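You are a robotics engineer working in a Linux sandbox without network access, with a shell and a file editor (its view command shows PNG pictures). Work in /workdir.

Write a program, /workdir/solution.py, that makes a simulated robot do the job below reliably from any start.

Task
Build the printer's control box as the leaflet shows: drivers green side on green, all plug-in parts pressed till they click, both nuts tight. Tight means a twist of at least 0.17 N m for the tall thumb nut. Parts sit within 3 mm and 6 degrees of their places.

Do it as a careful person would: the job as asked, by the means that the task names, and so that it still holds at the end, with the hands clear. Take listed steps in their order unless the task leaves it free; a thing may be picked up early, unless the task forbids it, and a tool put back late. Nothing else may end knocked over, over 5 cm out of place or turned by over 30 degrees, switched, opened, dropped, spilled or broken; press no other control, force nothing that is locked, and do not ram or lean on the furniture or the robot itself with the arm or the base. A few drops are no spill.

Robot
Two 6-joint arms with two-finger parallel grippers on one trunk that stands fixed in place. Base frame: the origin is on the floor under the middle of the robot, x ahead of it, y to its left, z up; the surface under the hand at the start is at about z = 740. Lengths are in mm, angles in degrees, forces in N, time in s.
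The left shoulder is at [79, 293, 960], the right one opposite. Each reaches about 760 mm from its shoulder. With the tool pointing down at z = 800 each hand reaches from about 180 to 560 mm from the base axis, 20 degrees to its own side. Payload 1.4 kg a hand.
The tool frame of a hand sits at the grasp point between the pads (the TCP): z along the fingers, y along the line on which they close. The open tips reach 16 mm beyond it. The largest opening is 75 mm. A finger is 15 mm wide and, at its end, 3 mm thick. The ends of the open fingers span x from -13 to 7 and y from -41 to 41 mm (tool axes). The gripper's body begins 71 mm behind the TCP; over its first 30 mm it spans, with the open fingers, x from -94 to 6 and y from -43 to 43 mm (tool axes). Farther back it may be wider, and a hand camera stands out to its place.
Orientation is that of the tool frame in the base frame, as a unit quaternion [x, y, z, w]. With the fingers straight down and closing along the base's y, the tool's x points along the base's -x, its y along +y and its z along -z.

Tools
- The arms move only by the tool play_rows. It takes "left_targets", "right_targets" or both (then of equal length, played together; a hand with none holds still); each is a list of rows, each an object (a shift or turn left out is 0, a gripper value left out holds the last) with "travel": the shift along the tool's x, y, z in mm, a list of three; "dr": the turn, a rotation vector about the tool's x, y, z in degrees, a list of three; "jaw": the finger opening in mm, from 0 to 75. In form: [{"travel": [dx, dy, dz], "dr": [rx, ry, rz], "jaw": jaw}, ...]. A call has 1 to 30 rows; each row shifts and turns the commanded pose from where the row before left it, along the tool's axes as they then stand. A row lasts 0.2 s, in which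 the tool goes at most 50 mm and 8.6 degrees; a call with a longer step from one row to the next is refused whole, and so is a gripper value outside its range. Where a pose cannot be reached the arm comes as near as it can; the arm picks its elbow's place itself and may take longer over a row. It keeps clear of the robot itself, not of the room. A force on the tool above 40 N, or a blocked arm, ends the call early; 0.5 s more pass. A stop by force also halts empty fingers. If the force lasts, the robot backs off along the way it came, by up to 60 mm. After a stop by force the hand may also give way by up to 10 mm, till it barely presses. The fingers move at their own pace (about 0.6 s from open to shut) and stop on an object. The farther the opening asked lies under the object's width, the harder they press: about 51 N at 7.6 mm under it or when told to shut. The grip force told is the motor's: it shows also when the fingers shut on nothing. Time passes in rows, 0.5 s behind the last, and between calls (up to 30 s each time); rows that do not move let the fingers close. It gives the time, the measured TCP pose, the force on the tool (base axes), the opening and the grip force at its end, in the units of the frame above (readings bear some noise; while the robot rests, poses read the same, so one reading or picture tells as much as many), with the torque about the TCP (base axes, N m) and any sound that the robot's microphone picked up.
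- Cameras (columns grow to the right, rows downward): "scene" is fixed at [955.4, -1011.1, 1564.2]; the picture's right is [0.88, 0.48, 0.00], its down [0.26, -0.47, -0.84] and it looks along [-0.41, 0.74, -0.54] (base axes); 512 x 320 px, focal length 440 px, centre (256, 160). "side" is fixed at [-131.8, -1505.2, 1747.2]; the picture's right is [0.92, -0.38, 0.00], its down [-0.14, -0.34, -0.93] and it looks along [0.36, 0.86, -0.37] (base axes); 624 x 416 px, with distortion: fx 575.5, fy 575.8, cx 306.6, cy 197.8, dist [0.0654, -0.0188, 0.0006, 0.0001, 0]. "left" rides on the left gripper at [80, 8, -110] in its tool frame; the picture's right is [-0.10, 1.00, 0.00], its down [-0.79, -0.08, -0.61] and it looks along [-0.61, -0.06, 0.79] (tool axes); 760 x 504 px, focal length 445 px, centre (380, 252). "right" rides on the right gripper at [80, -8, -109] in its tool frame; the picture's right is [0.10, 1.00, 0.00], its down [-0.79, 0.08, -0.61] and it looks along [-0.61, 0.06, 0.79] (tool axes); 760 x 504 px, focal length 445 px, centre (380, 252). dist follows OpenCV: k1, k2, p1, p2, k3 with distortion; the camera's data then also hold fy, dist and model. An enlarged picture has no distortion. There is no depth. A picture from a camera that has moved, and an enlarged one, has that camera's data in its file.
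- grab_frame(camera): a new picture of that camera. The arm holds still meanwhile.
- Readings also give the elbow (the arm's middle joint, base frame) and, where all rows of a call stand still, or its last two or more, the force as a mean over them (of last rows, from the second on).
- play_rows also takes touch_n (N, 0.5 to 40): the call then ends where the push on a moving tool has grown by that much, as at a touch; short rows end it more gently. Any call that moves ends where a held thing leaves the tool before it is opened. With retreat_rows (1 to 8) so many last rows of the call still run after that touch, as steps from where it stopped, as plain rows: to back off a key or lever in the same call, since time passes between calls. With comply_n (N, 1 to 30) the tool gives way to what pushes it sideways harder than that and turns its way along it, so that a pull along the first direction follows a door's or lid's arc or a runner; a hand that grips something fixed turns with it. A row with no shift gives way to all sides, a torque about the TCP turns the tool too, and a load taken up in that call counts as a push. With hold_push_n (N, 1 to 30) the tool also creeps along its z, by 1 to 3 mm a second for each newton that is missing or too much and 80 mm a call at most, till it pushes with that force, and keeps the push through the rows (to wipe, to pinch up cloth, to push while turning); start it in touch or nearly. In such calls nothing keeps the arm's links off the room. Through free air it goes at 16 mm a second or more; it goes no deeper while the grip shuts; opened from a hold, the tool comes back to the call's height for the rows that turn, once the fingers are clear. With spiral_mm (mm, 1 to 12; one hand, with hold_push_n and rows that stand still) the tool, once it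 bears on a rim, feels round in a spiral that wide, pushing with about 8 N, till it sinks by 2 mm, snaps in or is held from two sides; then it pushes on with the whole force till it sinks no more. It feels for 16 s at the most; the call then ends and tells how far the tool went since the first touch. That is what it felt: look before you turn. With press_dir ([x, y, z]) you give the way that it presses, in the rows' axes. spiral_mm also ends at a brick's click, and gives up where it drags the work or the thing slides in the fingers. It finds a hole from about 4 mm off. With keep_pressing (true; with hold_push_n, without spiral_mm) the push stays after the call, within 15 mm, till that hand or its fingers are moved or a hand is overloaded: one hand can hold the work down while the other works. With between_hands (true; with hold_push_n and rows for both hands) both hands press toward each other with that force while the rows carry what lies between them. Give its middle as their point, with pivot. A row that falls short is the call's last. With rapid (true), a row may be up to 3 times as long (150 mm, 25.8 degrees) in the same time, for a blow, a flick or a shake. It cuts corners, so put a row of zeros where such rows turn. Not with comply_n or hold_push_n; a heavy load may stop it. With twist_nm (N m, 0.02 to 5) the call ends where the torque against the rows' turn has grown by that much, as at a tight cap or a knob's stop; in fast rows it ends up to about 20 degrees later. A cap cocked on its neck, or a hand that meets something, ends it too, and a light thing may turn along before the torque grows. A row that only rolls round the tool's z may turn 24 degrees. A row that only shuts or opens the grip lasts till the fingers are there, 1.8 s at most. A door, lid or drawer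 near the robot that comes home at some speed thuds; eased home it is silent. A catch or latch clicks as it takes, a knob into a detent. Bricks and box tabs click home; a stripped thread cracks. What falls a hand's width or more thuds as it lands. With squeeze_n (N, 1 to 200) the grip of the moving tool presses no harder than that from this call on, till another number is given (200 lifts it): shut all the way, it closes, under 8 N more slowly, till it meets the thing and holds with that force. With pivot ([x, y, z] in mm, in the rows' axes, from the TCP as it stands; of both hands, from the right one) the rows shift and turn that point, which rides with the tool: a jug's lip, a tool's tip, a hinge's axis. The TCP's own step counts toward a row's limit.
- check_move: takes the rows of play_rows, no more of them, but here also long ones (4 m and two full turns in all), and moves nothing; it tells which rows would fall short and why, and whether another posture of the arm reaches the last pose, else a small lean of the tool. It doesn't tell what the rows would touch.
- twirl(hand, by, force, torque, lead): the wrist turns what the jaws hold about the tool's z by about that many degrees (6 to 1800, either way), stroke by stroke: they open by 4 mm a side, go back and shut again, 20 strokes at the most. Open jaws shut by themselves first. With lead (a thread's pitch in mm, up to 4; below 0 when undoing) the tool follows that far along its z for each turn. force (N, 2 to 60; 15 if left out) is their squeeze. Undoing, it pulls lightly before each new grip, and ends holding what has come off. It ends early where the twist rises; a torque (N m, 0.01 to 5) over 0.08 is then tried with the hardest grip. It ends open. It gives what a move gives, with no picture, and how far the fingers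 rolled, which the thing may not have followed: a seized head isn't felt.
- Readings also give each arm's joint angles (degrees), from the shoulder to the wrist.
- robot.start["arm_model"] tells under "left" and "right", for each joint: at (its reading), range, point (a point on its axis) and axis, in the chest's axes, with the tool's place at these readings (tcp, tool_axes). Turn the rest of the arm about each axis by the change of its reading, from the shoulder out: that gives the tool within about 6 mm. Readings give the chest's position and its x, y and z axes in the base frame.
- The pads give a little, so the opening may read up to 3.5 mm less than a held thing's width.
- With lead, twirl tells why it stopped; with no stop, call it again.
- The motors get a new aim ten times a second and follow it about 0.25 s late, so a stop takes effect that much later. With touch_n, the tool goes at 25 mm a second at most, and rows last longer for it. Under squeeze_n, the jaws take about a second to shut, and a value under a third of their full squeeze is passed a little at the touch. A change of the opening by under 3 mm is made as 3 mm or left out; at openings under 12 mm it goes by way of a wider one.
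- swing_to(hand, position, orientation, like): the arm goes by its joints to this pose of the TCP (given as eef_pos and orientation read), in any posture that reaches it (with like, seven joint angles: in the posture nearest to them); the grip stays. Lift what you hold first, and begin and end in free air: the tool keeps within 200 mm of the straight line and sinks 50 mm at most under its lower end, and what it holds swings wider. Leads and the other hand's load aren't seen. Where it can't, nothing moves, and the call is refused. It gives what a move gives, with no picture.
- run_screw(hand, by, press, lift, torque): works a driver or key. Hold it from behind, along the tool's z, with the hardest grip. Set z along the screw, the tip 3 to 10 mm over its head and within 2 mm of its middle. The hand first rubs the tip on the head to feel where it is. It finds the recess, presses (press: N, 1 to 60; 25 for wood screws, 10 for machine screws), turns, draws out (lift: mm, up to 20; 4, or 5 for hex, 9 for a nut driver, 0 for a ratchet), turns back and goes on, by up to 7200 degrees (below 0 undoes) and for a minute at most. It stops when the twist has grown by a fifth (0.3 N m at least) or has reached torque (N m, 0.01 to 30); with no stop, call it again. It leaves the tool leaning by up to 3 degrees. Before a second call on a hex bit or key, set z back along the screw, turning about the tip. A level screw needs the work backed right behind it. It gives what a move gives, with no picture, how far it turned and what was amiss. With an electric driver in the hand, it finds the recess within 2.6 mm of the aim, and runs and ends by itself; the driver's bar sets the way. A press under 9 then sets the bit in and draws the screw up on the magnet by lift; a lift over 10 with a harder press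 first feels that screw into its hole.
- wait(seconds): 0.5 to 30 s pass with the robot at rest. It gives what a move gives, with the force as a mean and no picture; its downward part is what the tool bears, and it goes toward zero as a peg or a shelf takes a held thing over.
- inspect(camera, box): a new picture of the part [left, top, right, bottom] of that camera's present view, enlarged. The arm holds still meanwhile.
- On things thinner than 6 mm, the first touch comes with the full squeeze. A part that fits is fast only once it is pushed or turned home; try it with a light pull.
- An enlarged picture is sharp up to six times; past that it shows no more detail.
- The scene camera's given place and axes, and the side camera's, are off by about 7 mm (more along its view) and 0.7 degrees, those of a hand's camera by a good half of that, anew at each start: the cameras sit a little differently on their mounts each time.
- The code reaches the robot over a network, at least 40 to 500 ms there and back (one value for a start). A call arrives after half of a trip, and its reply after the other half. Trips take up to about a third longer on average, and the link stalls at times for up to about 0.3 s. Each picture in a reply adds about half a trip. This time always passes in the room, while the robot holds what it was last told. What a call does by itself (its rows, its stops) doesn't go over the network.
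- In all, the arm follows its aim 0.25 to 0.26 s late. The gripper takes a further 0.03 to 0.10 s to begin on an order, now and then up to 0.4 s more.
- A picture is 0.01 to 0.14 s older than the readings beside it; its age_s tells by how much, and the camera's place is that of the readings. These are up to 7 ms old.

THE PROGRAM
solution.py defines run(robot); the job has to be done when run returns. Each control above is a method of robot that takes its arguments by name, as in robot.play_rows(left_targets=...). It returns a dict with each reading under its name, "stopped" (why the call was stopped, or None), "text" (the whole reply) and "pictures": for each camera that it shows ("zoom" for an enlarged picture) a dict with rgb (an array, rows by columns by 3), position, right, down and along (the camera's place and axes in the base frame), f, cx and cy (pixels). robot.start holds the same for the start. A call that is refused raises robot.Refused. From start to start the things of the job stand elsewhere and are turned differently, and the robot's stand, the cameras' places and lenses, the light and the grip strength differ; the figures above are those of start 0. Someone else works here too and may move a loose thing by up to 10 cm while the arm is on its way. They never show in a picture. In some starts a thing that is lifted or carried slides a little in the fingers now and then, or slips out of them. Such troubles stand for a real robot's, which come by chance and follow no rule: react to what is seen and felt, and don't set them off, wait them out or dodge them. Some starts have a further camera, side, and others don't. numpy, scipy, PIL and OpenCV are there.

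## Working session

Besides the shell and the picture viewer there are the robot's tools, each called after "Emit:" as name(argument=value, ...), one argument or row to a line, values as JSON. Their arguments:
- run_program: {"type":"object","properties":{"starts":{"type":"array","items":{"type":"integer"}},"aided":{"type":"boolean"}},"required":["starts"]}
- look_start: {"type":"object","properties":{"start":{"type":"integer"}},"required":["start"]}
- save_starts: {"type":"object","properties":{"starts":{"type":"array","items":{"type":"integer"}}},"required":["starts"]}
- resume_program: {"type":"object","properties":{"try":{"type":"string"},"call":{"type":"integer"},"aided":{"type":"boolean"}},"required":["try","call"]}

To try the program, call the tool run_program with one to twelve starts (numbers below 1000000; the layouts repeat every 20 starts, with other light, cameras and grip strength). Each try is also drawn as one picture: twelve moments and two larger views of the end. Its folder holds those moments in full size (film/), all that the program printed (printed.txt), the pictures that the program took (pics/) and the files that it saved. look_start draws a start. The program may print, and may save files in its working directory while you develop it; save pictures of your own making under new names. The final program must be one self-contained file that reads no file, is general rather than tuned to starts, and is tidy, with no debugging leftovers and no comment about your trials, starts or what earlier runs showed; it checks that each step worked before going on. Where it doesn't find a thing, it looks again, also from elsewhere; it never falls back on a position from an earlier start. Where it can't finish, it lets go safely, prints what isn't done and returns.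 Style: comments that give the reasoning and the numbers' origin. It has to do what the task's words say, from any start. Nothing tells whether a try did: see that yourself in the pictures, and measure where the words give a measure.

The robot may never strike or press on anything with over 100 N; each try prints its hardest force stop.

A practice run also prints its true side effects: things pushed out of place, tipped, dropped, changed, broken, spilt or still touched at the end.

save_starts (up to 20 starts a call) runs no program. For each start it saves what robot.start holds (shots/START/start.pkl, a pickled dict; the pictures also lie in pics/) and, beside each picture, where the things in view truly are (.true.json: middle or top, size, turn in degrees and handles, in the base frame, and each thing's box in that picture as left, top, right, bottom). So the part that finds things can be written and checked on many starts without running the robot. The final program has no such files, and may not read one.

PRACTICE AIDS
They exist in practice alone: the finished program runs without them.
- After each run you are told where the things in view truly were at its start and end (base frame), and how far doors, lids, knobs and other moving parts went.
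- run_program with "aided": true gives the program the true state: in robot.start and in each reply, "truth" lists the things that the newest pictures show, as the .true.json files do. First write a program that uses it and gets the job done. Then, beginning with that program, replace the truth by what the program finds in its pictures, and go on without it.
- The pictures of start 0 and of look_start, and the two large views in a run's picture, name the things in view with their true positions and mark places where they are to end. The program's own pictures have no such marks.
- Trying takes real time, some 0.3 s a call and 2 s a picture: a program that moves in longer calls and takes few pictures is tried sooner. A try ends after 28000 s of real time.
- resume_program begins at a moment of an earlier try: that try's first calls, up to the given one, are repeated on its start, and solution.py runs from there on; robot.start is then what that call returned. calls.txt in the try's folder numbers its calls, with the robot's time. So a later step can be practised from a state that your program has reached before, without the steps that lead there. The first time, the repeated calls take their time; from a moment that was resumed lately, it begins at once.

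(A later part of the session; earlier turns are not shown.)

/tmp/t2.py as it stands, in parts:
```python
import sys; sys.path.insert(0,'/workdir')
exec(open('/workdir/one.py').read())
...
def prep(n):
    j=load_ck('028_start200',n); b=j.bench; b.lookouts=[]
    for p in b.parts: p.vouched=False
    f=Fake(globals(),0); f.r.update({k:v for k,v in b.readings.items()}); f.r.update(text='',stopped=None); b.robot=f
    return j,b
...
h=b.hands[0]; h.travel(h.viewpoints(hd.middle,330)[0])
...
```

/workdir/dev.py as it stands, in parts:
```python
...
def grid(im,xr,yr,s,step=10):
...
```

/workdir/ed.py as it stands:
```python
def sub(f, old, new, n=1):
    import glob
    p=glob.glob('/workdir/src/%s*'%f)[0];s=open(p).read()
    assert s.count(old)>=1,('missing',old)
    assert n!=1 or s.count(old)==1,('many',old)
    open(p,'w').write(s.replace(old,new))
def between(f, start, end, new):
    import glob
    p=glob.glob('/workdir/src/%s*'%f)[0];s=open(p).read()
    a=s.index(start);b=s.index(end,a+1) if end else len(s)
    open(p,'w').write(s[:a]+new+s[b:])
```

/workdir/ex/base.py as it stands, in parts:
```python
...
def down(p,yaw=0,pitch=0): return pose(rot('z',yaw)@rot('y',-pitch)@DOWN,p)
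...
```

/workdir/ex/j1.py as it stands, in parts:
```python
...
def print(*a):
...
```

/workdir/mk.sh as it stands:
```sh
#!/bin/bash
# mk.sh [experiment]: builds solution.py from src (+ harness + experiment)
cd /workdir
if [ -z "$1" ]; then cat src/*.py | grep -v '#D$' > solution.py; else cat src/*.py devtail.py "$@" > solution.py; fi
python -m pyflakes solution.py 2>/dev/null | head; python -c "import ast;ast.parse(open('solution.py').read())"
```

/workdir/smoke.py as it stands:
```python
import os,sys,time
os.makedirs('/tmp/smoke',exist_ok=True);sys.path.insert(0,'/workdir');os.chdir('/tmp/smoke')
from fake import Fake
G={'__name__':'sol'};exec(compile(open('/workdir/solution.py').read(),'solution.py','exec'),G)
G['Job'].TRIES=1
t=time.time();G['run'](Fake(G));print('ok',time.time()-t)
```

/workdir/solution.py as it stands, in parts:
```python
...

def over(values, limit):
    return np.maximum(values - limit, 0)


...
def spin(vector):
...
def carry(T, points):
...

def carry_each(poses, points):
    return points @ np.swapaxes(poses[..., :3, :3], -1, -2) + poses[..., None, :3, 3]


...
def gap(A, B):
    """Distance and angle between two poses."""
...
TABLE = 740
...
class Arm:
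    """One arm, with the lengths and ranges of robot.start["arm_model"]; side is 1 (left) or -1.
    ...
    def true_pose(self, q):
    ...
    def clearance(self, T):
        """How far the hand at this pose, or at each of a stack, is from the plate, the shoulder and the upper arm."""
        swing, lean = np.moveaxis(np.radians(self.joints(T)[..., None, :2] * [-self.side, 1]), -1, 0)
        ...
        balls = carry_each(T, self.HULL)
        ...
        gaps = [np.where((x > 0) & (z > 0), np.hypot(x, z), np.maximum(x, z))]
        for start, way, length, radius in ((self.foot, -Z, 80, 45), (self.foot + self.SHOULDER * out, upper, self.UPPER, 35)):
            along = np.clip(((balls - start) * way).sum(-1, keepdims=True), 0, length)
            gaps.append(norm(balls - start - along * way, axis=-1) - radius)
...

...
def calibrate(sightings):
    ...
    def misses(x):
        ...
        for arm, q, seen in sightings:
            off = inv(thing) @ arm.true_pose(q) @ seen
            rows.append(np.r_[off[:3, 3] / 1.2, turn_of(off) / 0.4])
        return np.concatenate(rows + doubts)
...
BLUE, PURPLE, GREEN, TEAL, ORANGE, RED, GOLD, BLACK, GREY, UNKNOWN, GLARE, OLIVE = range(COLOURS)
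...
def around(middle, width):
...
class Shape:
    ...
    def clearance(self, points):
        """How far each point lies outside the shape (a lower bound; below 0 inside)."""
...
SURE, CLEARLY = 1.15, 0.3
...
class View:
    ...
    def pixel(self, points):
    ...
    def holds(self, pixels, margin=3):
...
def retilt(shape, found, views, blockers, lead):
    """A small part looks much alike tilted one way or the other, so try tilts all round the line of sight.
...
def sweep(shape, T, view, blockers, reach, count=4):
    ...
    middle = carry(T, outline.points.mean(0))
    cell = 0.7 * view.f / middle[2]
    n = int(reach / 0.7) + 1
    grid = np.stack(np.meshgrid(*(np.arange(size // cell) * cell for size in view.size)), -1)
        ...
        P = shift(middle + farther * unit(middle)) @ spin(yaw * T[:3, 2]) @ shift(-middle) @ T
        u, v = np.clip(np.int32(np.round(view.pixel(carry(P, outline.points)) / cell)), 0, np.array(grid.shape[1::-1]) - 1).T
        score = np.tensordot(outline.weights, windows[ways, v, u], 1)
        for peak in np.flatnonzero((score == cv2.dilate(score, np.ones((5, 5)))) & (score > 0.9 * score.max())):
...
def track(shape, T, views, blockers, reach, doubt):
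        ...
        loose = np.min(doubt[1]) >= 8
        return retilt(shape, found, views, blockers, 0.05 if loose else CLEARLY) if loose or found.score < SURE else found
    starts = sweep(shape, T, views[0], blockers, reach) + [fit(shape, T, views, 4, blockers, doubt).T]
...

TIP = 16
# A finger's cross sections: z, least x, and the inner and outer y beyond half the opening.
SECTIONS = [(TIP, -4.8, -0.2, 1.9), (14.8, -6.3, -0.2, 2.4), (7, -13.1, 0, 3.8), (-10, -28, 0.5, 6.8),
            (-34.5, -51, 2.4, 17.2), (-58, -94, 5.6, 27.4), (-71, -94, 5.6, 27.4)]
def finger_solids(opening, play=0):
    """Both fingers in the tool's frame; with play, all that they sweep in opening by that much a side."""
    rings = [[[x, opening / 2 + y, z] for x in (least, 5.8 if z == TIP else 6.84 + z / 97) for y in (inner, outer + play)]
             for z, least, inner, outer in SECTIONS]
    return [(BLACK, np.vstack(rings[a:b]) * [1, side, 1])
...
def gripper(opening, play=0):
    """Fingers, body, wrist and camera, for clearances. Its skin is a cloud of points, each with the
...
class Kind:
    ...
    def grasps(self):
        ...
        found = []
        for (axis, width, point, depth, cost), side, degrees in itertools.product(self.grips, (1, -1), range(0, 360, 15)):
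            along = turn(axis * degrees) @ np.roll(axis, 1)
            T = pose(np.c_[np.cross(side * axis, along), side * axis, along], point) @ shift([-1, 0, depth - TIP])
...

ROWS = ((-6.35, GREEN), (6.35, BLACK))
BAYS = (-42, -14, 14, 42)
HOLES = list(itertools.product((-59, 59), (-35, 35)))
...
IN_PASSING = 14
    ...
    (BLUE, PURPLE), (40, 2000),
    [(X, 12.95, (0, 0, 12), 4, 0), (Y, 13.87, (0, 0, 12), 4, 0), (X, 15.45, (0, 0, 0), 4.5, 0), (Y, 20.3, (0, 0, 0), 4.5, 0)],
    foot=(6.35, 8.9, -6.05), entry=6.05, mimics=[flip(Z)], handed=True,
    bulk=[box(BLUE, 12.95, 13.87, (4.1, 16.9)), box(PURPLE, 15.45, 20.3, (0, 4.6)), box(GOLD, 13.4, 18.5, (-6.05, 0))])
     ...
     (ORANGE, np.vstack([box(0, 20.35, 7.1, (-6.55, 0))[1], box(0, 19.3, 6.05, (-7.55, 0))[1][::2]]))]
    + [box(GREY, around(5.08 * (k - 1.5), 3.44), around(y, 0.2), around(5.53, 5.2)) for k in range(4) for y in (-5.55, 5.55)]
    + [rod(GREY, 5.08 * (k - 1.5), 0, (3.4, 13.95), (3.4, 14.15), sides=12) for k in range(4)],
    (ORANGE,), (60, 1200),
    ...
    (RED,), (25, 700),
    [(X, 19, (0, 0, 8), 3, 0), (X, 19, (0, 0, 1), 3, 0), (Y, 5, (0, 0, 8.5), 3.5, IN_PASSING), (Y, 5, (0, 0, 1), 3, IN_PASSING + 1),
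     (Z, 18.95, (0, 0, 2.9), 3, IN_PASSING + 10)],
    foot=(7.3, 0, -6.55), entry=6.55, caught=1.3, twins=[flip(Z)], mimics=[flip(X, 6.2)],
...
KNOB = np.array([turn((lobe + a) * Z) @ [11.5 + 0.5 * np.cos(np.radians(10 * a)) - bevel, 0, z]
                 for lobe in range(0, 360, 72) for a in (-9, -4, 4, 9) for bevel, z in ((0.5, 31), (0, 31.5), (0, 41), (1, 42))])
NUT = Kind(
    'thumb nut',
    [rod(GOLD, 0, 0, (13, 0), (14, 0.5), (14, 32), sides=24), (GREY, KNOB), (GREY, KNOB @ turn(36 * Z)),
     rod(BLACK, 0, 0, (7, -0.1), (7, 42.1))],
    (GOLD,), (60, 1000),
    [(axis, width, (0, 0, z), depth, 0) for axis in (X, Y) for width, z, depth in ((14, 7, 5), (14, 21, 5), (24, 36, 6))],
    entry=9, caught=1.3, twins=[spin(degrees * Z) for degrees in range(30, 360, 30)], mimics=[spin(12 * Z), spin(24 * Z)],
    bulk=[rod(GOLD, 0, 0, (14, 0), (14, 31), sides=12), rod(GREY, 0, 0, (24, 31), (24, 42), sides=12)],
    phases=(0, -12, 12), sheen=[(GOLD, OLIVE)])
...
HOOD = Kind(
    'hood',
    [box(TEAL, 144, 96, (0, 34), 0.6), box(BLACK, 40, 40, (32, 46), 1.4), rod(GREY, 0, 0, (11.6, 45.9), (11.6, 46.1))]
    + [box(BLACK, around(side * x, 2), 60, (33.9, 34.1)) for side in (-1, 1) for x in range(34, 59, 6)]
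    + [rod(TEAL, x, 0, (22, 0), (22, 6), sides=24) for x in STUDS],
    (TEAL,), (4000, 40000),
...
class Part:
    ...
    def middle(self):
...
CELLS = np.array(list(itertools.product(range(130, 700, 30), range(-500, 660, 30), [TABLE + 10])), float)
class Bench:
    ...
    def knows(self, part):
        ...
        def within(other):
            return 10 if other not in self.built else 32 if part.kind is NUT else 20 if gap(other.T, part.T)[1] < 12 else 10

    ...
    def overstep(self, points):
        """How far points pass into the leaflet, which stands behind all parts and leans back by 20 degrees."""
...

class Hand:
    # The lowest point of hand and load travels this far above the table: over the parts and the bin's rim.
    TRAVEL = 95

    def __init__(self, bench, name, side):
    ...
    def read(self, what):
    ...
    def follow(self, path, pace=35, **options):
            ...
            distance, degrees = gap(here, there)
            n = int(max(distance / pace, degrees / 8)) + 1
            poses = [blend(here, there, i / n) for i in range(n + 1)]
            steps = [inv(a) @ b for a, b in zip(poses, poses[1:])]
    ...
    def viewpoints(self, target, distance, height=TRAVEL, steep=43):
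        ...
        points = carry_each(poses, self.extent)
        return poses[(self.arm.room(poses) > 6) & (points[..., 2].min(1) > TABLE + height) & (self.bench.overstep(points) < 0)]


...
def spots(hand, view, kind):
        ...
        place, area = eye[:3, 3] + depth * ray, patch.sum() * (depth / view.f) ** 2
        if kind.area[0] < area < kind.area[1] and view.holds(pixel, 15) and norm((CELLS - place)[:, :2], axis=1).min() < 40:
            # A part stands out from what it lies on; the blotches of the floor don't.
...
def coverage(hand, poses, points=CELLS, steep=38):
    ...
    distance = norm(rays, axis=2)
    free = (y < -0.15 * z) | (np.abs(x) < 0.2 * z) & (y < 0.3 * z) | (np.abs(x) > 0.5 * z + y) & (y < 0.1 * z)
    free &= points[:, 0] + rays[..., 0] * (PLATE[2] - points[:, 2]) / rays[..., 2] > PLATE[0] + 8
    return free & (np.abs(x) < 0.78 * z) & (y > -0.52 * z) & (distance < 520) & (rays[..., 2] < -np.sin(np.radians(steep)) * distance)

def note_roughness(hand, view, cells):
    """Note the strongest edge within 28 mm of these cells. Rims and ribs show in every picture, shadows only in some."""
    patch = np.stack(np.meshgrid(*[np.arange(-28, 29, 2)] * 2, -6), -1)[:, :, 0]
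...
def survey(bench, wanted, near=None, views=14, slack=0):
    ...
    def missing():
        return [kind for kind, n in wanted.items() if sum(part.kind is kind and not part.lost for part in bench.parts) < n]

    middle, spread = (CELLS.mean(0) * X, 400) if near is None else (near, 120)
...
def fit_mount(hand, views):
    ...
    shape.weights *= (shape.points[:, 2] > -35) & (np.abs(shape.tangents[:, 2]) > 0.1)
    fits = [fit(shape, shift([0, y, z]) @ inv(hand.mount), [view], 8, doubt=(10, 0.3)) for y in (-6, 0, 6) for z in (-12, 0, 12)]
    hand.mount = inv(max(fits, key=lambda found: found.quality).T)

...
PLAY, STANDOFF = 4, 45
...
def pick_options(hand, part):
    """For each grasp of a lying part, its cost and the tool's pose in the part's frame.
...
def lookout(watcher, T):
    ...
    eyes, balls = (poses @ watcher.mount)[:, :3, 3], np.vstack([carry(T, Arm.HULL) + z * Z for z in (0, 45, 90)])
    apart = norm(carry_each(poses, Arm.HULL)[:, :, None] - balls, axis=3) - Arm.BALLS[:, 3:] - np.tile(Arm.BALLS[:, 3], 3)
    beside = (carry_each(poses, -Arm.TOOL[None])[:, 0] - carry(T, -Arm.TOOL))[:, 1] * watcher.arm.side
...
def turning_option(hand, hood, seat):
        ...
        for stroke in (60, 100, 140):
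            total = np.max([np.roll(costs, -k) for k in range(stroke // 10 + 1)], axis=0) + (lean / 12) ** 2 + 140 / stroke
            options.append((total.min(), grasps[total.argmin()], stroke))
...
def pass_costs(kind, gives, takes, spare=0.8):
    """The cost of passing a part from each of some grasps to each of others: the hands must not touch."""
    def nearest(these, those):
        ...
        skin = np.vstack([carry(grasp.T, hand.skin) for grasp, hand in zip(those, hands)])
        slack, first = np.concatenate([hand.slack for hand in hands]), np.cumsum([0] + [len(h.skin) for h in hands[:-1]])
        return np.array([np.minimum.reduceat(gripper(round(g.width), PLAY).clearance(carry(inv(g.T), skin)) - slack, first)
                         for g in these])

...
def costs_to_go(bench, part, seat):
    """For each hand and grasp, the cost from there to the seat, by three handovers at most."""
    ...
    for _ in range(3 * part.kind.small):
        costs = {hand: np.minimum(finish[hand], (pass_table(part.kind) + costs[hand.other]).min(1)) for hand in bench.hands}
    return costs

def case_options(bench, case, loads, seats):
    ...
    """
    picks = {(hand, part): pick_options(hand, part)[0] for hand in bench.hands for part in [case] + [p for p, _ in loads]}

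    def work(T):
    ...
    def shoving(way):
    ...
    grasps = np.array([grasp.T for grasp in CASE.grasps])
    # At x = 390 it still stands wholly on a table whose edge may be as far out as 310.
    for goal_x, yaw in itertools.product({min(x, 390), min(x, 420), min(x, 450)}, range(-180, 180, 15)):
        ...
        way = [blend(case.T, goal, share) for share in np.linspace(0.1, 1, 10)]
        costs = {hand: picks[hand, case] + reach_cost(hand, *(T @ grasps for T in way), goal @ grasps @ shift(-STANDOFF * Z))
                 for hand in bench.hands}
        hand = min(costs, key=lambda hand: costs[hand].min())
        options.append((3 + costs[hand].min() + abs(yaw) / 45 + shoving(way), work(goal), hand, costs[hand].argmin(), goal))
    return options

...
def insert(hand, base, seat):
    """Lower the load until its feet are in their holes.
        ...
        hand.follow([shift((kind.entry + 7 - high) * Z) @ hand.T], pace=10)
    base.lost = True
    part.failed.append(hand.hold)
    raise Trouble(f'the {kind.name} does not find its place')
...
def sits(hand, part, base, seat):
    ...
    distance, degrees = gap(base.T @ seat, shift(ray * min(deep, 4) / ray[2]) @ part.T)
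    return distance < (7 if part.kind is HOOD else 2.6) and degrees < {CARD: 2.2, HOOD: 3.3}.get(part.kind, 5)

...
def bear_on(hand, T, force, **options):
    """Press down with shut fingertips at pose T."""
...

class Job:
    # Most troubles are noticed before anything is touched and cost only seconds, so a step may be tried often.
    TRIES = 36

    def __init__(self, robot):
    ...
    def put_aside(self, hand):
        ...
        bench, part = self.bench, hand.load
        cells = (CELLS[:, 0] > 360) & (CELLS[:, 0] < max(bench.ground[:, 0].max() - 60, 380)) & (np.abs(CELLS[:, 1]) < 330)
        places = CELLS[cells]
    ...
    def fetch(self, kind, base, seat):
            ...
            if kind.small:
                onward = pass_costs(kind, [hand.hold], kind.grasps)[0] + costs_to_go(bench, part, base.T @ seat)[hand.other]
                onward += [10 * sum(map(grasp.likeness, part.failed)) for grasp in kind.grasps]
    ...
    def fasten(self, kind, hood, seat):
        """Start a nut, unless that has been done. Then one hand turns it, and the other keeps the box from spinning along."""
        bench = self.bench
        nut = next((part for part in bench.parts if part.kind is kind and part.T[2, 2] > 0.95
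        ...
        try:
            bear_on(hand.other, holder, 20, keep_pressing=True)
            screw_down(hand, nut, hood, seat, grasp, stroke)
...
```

```bash
cd /workdir && cp solution.py /tmp/before.py && cat > /tmp/e.py <<'E'
import sys; sys.path.insert(0,'/workdir')
from ed import *
sub('20','''        for start, way, length, radius in ((self.foot, -Z, 80, 45), (self.foot + self.SHOULDER * out, upper, self.UPPER, 35)):''',
'''        for start, way, length, radius in ((self.foot, -Z, 80, 45),
                                           (self.foot + self.SHOULDER * out, upper, self.UPPER, 35)):''')
sub('20','''            off = inv(thing) @ arm.true_pose(q) @ seen
''','''            # One sighting from 330 mm is good to about 1.2 mm and 0.4 degrees.
            off = inv(thing) @ arm.true_pose(q) @ seen
''')
sub('10','''def over(values, limit):
''','''def over(values, limit):
    """By how much the values pass the limit, or 0."""
''')
sub('10','''def carry_each(poses, points):
''','''def carry_each(poses, points):
    """The points as each pose of a stack carries them."""
''')
sub('40','''        u, v = np.clip(np.int32(np.round(view.pixel(carry(P, outline.points)) / cell)), 0, np.array(grid.shape[1::-1]) - 1).T''',
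'''        u, v = np.clip(np.int32(np.round(view.pixel(carry(P, outline.points)) / cell)),
                       0, np.array(grid.shape[1::-1]) - 1).T''')
sub('40','''        return retilt(shape, found, views, blockers, 0.05 if loose else CLEARLY) if loose or found.score < SURE else found''',
'''        return (retilt(shape, found, views, blockers, 0.05 if loose else CLEARLY)
                if loose or found.score < SURE else found)''')
sub('40','''    cell = 0.7 * view.f / middle[2]
''','''    # Cells of 0.7 mm still part the closest edges, those of the card's 1.2 mm fins.
    cell = 0.7 * view.f / middle[2]
''')
sub('50','''    rings = [[[x, opening / 2 + y, z] for x in (least, 5.8 if z == TIP else 6.84 + z / 97) for y in (inner, outer + play)]
             for z, least, inner, outer in SECTIONS]''','''    rings = [[[x, opening / 2 + y, z] for x in (least, 5.8 if z == TIP else 6.84 + z / 97)
              for y in (inner, outer + play)] for z, least, inner, outer in SECTIONS]''')
sub('50','''        for (axis, width, point, depth, cost), side, degrees in itertools.product(self.grips, (1, -1), range(0, 360, 15)):''',
'''        for (axis, width, point, depth, cost), side, degrees in itertools.product(
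                self.grips, (1, -1), range(0, 360, 15)):''')
sub('50','''(Y, 13.87, (0, 0, 12), 4, 0), (X, 15.45''','''(Y, 13.87, (0, 0, 12), 4, 0),
     (X, 15.45''')
sub('50','''around(5.53, 5.2)) for k in range(4)''','''around(5.53, 5.2))
       for k in range(4)''')
sub('50','''(X, 19, (0, 0, 1), 3, 0), (Y, 5, (0, 0, 8.5), 3.5, IN_PASSING), (Y, 5, (0, 0, 1), 3, IN_PASSING + 1),
     (Z, 18.95''','''(X, 19, (0, 0, 1), 3, 0), (Y, 5, (0, 0, 8.5), 3.5, IN_PASSING),
     (Y, 5, (0, 0, 1), 3, IN_PASSING + 1), (Z, 18.95''')
sub('50','''for a in (-9, -4, 4, 9) for bevel''','''for a in (-9, -4, 4, 9)
                 for bevel''')
sub('50','''depth, 0) for axis in (X, Y) for width''','''depth, 0)
     for axis in (X, Y) for width''')
sub('50','''range(30, 360, 30)], mimics=[spin(12''','''range(30, 360, 30)],
    mimics=[spin(12''')
sub('50','''ROWS = ((-6.35, GREEN), (6.35, BLACK))
''','''# A driver's two rows of pins (2.54 mm pitch), the x of its four bays on the card, the card's holes,
# and the x of the case's studs.
ROWS = ((-6.35, GREEN), (6.35, BLACK))
''')
sub('50','''TIP = 16
''','''# The fingertips reach this far beyond the TCP.
TIP = 16
''')
sub('60','''            return 10 if other not in self.built else 32 if part.kind is NUT else 20 if gap(other.T, part.T)[1] < 12 else 10''',
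'''            if other in self.built and part.kind is NUT:
                return 32
            return 20 if other in self.built and gap(other.T, part.T)[1] < 12 else 10''')
sub('60','''> TABLE + height) & (self.bench.overstep(points) < 0)]''','''> TABLE + height)
                     & (self.bench.overstep(points) < 0)]''')
sub('60','''            n = int(max(distance / pace, degrees / 8)) + 1
''','''            # A row may turn by 8.6 degrees.
            n = int(max(distance / pace, degrees / 8)) + 1
''')
sub('60','''class Hand:
''','''class Hand:
    """One arm with its gripper and camera. load is the part that it holds, and hold the grasp on it."""

''')
sub('70','''        if kind.area[0] < area < kind.area[1] and view.holds(pixel, 15) and norm((CELLS - place)[:, :2], axis=1).min() < 40:''',
'''        if (kind.area[0] < area < kind.area[1] and view.holds(pixel, 15)
                and norm((CELLS - place)[:, :2], axis=1).min() < 40):''')
sub('70','''    return free & (np.abs(x) < 0.78 * z) & (y > -0.52 * z) & (distance < 520) & (rays[..., 2] < -np.sin(np.radians(steep)) * distance)''',
'''    # The picture spans 0.85 by 0.57 of the distance each way. From 520 mm the fuse is still 4 pixels thick.
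    return (free & (np.abs(x) < 0.78 * z) & (y > -0.52 * z) & (distance < 520)
            & (rays[..., 2] < -np.sin(np.radians(steep)) * distance))''')
sub('70','''    free = (y < -0.15 * z) |''','''    # The open fingers leave the picture free above them, between them and beside them.
    free = (y < -0.15 * z) |''')
sub('70','''of these cells. Rims and ribs show in every picture, shadows only in some."""''','''of these cells, to know where a part can be laid down.
    Rims and ribs show in every picture, shadows only in some."""''')
sub('70','''wanted.items() if sum(part.kind''','''wanted.items()
                if sum(part.kind''')
sub('70','''doubt=(10, 0.3)) for y in''','''doubt=(10, 0.3))
            for y in''')
sub('80','''    apart = norm(carry_each(poses, Arm.HULL)[:, :, None] - balls, axis=3) - Arm.BALLS[:, 3:] - np.tile(Arm.BALLS[:, 3], 3)''',
'''    apart = (norm(carry_each(poses, Arm.HULL)[:, :, None] - balls, axis=3)
             - Arm.BALLS[:, 3:] - np.tile(Arm.BALLS[:, 3], 3))''')
sub('80','''            total = np.max([np.roll(costs, -k) for k in range(stroke // 10 + 1)], axis=0) + (lean / 12) ** 2 + 140 / stroke''',
'''            total = (np.max([np.roll(costs, -k) for k in range(stroke // 10 + 1)], axis=0)
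                     + (lean / 12) ** 2 + 140 / stroke)''')
sub('80','''        slack, first = np.concatenate([hand.slack for hand in hands]), np.cumsum([0] + [len(h.skin) for h in hands[:-1]])
        return np.array([np.minimum.reduceat(gripper(round(g.width), PLAY).clearance(carry(inv(g.T), skin)) - slack, first)
                         for g in these])''','''        slack = np.concatenate([hand.slack for hand in hands])
        first = np.cumsum([0] + [len(hand.skin) for hand in hands[:-1]])
        gaps = (gripper(round(grasp.width), PLAY).clearance(carry(inv(grasp.T), skin)) - slack for grasp in these)
        return np.array([np.minimum.reduceat(row, first) for row in gaps])''')
sub('80','''costs[hand.other]).min(1)) for hand in''','''costs[hand.other]).min(1))
                 for hand in''')
sub('80','''pick_options(hand, part)[0] for hand in''','''pick_options(hand, part)[0]
             for hand in''')
sub('80','''for T in way), goal @ grasps''','''for T in way),
                                                      goal @ grasps''')
sub('80','''shoving(way), work(goal), hand''','''shoving(way), work(goal),
                        hand''')
sub('90','''        cells = (CELLS[:, 0] > 360) & (CELLS[:, 0] < max(bench.ground[:, 0].max() - 60, 380)) & (np.abs(CELLS[:, 1]) < 330)''',
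'''        # Well inside the table's near edge, short of the leaflet, and between the shoulders.
        cells = ((CELLS[:, 0] > 360) & (CELLS[:, 0] < max(bench.ground[:, 0].max() - 60, 380))
                 & (np.abs(CELLS[:, 1]) < 330))''')
sub('90','''                onward = pass_costs(kind, [hand.hold], kind.grasps)[0] + costs_to_go(bench, part, base.T @ seat)[hand.other]''',
'''                onward = (pass_costs(kind, [hand.hold], kind.grasps)[0]
                          + costs_to_go(bench, part, base.T @ seat)[hand.other])''')
sub('90','''Then one hand turns it, and the other keeps the box from spinning along."""''','''Then one hand turns it,
        and the other keeps the box from spinning along."""''')
sub('90','''class Job:
''','''class Job:
    """The leaflet's steps; done counts those that are finished, and staged is where the case was pulled to."""

''')
sub('85','''    base.lost = True
    part.failed.append(hand.hold)''','''    base.lost = True
    part.failed.append(hand.hold)''')
sub('85','''    return distance < (7 if part.kind is HOOD''','''    # A card or hood that rests on a pin's tip instead of around it is tilted by more than this.
    return distance < (7 if part.kind is HOOD''')
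sub('90','''            bear_on(hand.other, holder, 20, keep_pressing=True)''','''            # 135 mm from the nut, the full twist pulls sideways with 2 N; a push of 20 N easily holds that.
            bear_on(hand.other, holder, 20, keep_pressing=True)''')
sub('80','''    # At x = 390 it still stands wholly on a table whose edge may be as far out as 310.''','''    # No nearer than x = 390, so that it stays wholly on the table.''')
E
python /tmp/e.py && ./mk.sh && awk 'length>120 {print FNR": "$0}' solution.py; python - <<'E'
import ast,difflib
def norm(f):
    t=ast.parse(open(f).read())
    for n in ast.walk(t):
        if isinstance(n,(ast.FunctionDef,ast.ClassDef,ast.Module)) and ast.get_docstring(n): n.body=n.body[1:]
    return ast.unparse(t).split('\n')
for l in difflib.unified_diff(norm('/tmp/before.py'),norm('/workdir/solution.py'),n=0,lineterm=''): print(l[:150])
E
grep -nE "L\(|checkpoint|#D|truth|open\(|start [0-9]|trial|earlier run" solution.py; export OMP_NUM_THREADS=1; sed -i 's/p.vouched=False/p.vouched=False; p.surprises=0/' /tmp/t2.py; python /tmp/t2.py 2>&1 | grep -v '^  ' | cut -c1-100; python smoke.py | tail -2; wc -l solution.py
```

```text
--- 
+++ 
@@ -673 +673,3 @@
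-            return 10 if other not in self.built else 32 if part.kind is NUT else 20 if gap(other.T, part.T)[1] < 12 else 10
+            if other in self.built and part.kind is NUT:
+                return 32
+            return 20 if other in self.built and gap(other.T, part.T)[1] < 12 else 10
@@ -1171,2 +1173,4 @@
-        slack, first = (np.concatenate([hand.slack for hand in hands]), np.cumsum([0] + [len(h.skin) for h in hands[:-1]]))
-        return np.array([np.minimum.reduceat(gripper(round(g.width), PLAY).clearance(carry(inv(g.T), skin)) - slack, first) for g in these])
+        slack = np.concatenate([hand.slack for hand in hands])
+        first = np.cumsum([0] + [len(hand.skin) for hand in hands[:-1]])
+        gaps = (gripper(round(grasp.width), PLAY).clearance(carry(inv(grasp.T), skin)) - slack for grasp in these)
+        return np.array([np.minimum.reduceat(row, first) for row in gaps])
identify built card -> (None, 0) 3.4s
find_again Trouble the card is not to be found again 7.0s
first_look -> False 0.7s
pick_best terminal Trouble the terminal block is not where it was 9.1s
meeting -> (np.float64(1.2324897673701716), array([[ -0.5,  -0.7,   0.5, 438. ],
check_load Trouble the fuse does not show in the right hand 3.9s
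press_home Trouble the fuse does not click 0.0s
insert hood Trouble the box is not where it was 5.3s
identify built hood -> (None, 0) 2.5s
sits -> False 0.0s
fasten Trouble the nut does not come tight 0.7s
Stopped: gave up after 1 tries. Not done: card, motor driver, motor driver, motor driver, motor driver, terminal block, fuse, hood, thumb nut, thumb nut.
ok 4.013519048690796
2384 solution.py
```

```bash
cd /workdir && cp -r src bak_ctx12b && cp solution.py final_030.py && md5sum solution.py
```

```text
f218155275394c0122a1c6f46ceaccc7  solution.py
```

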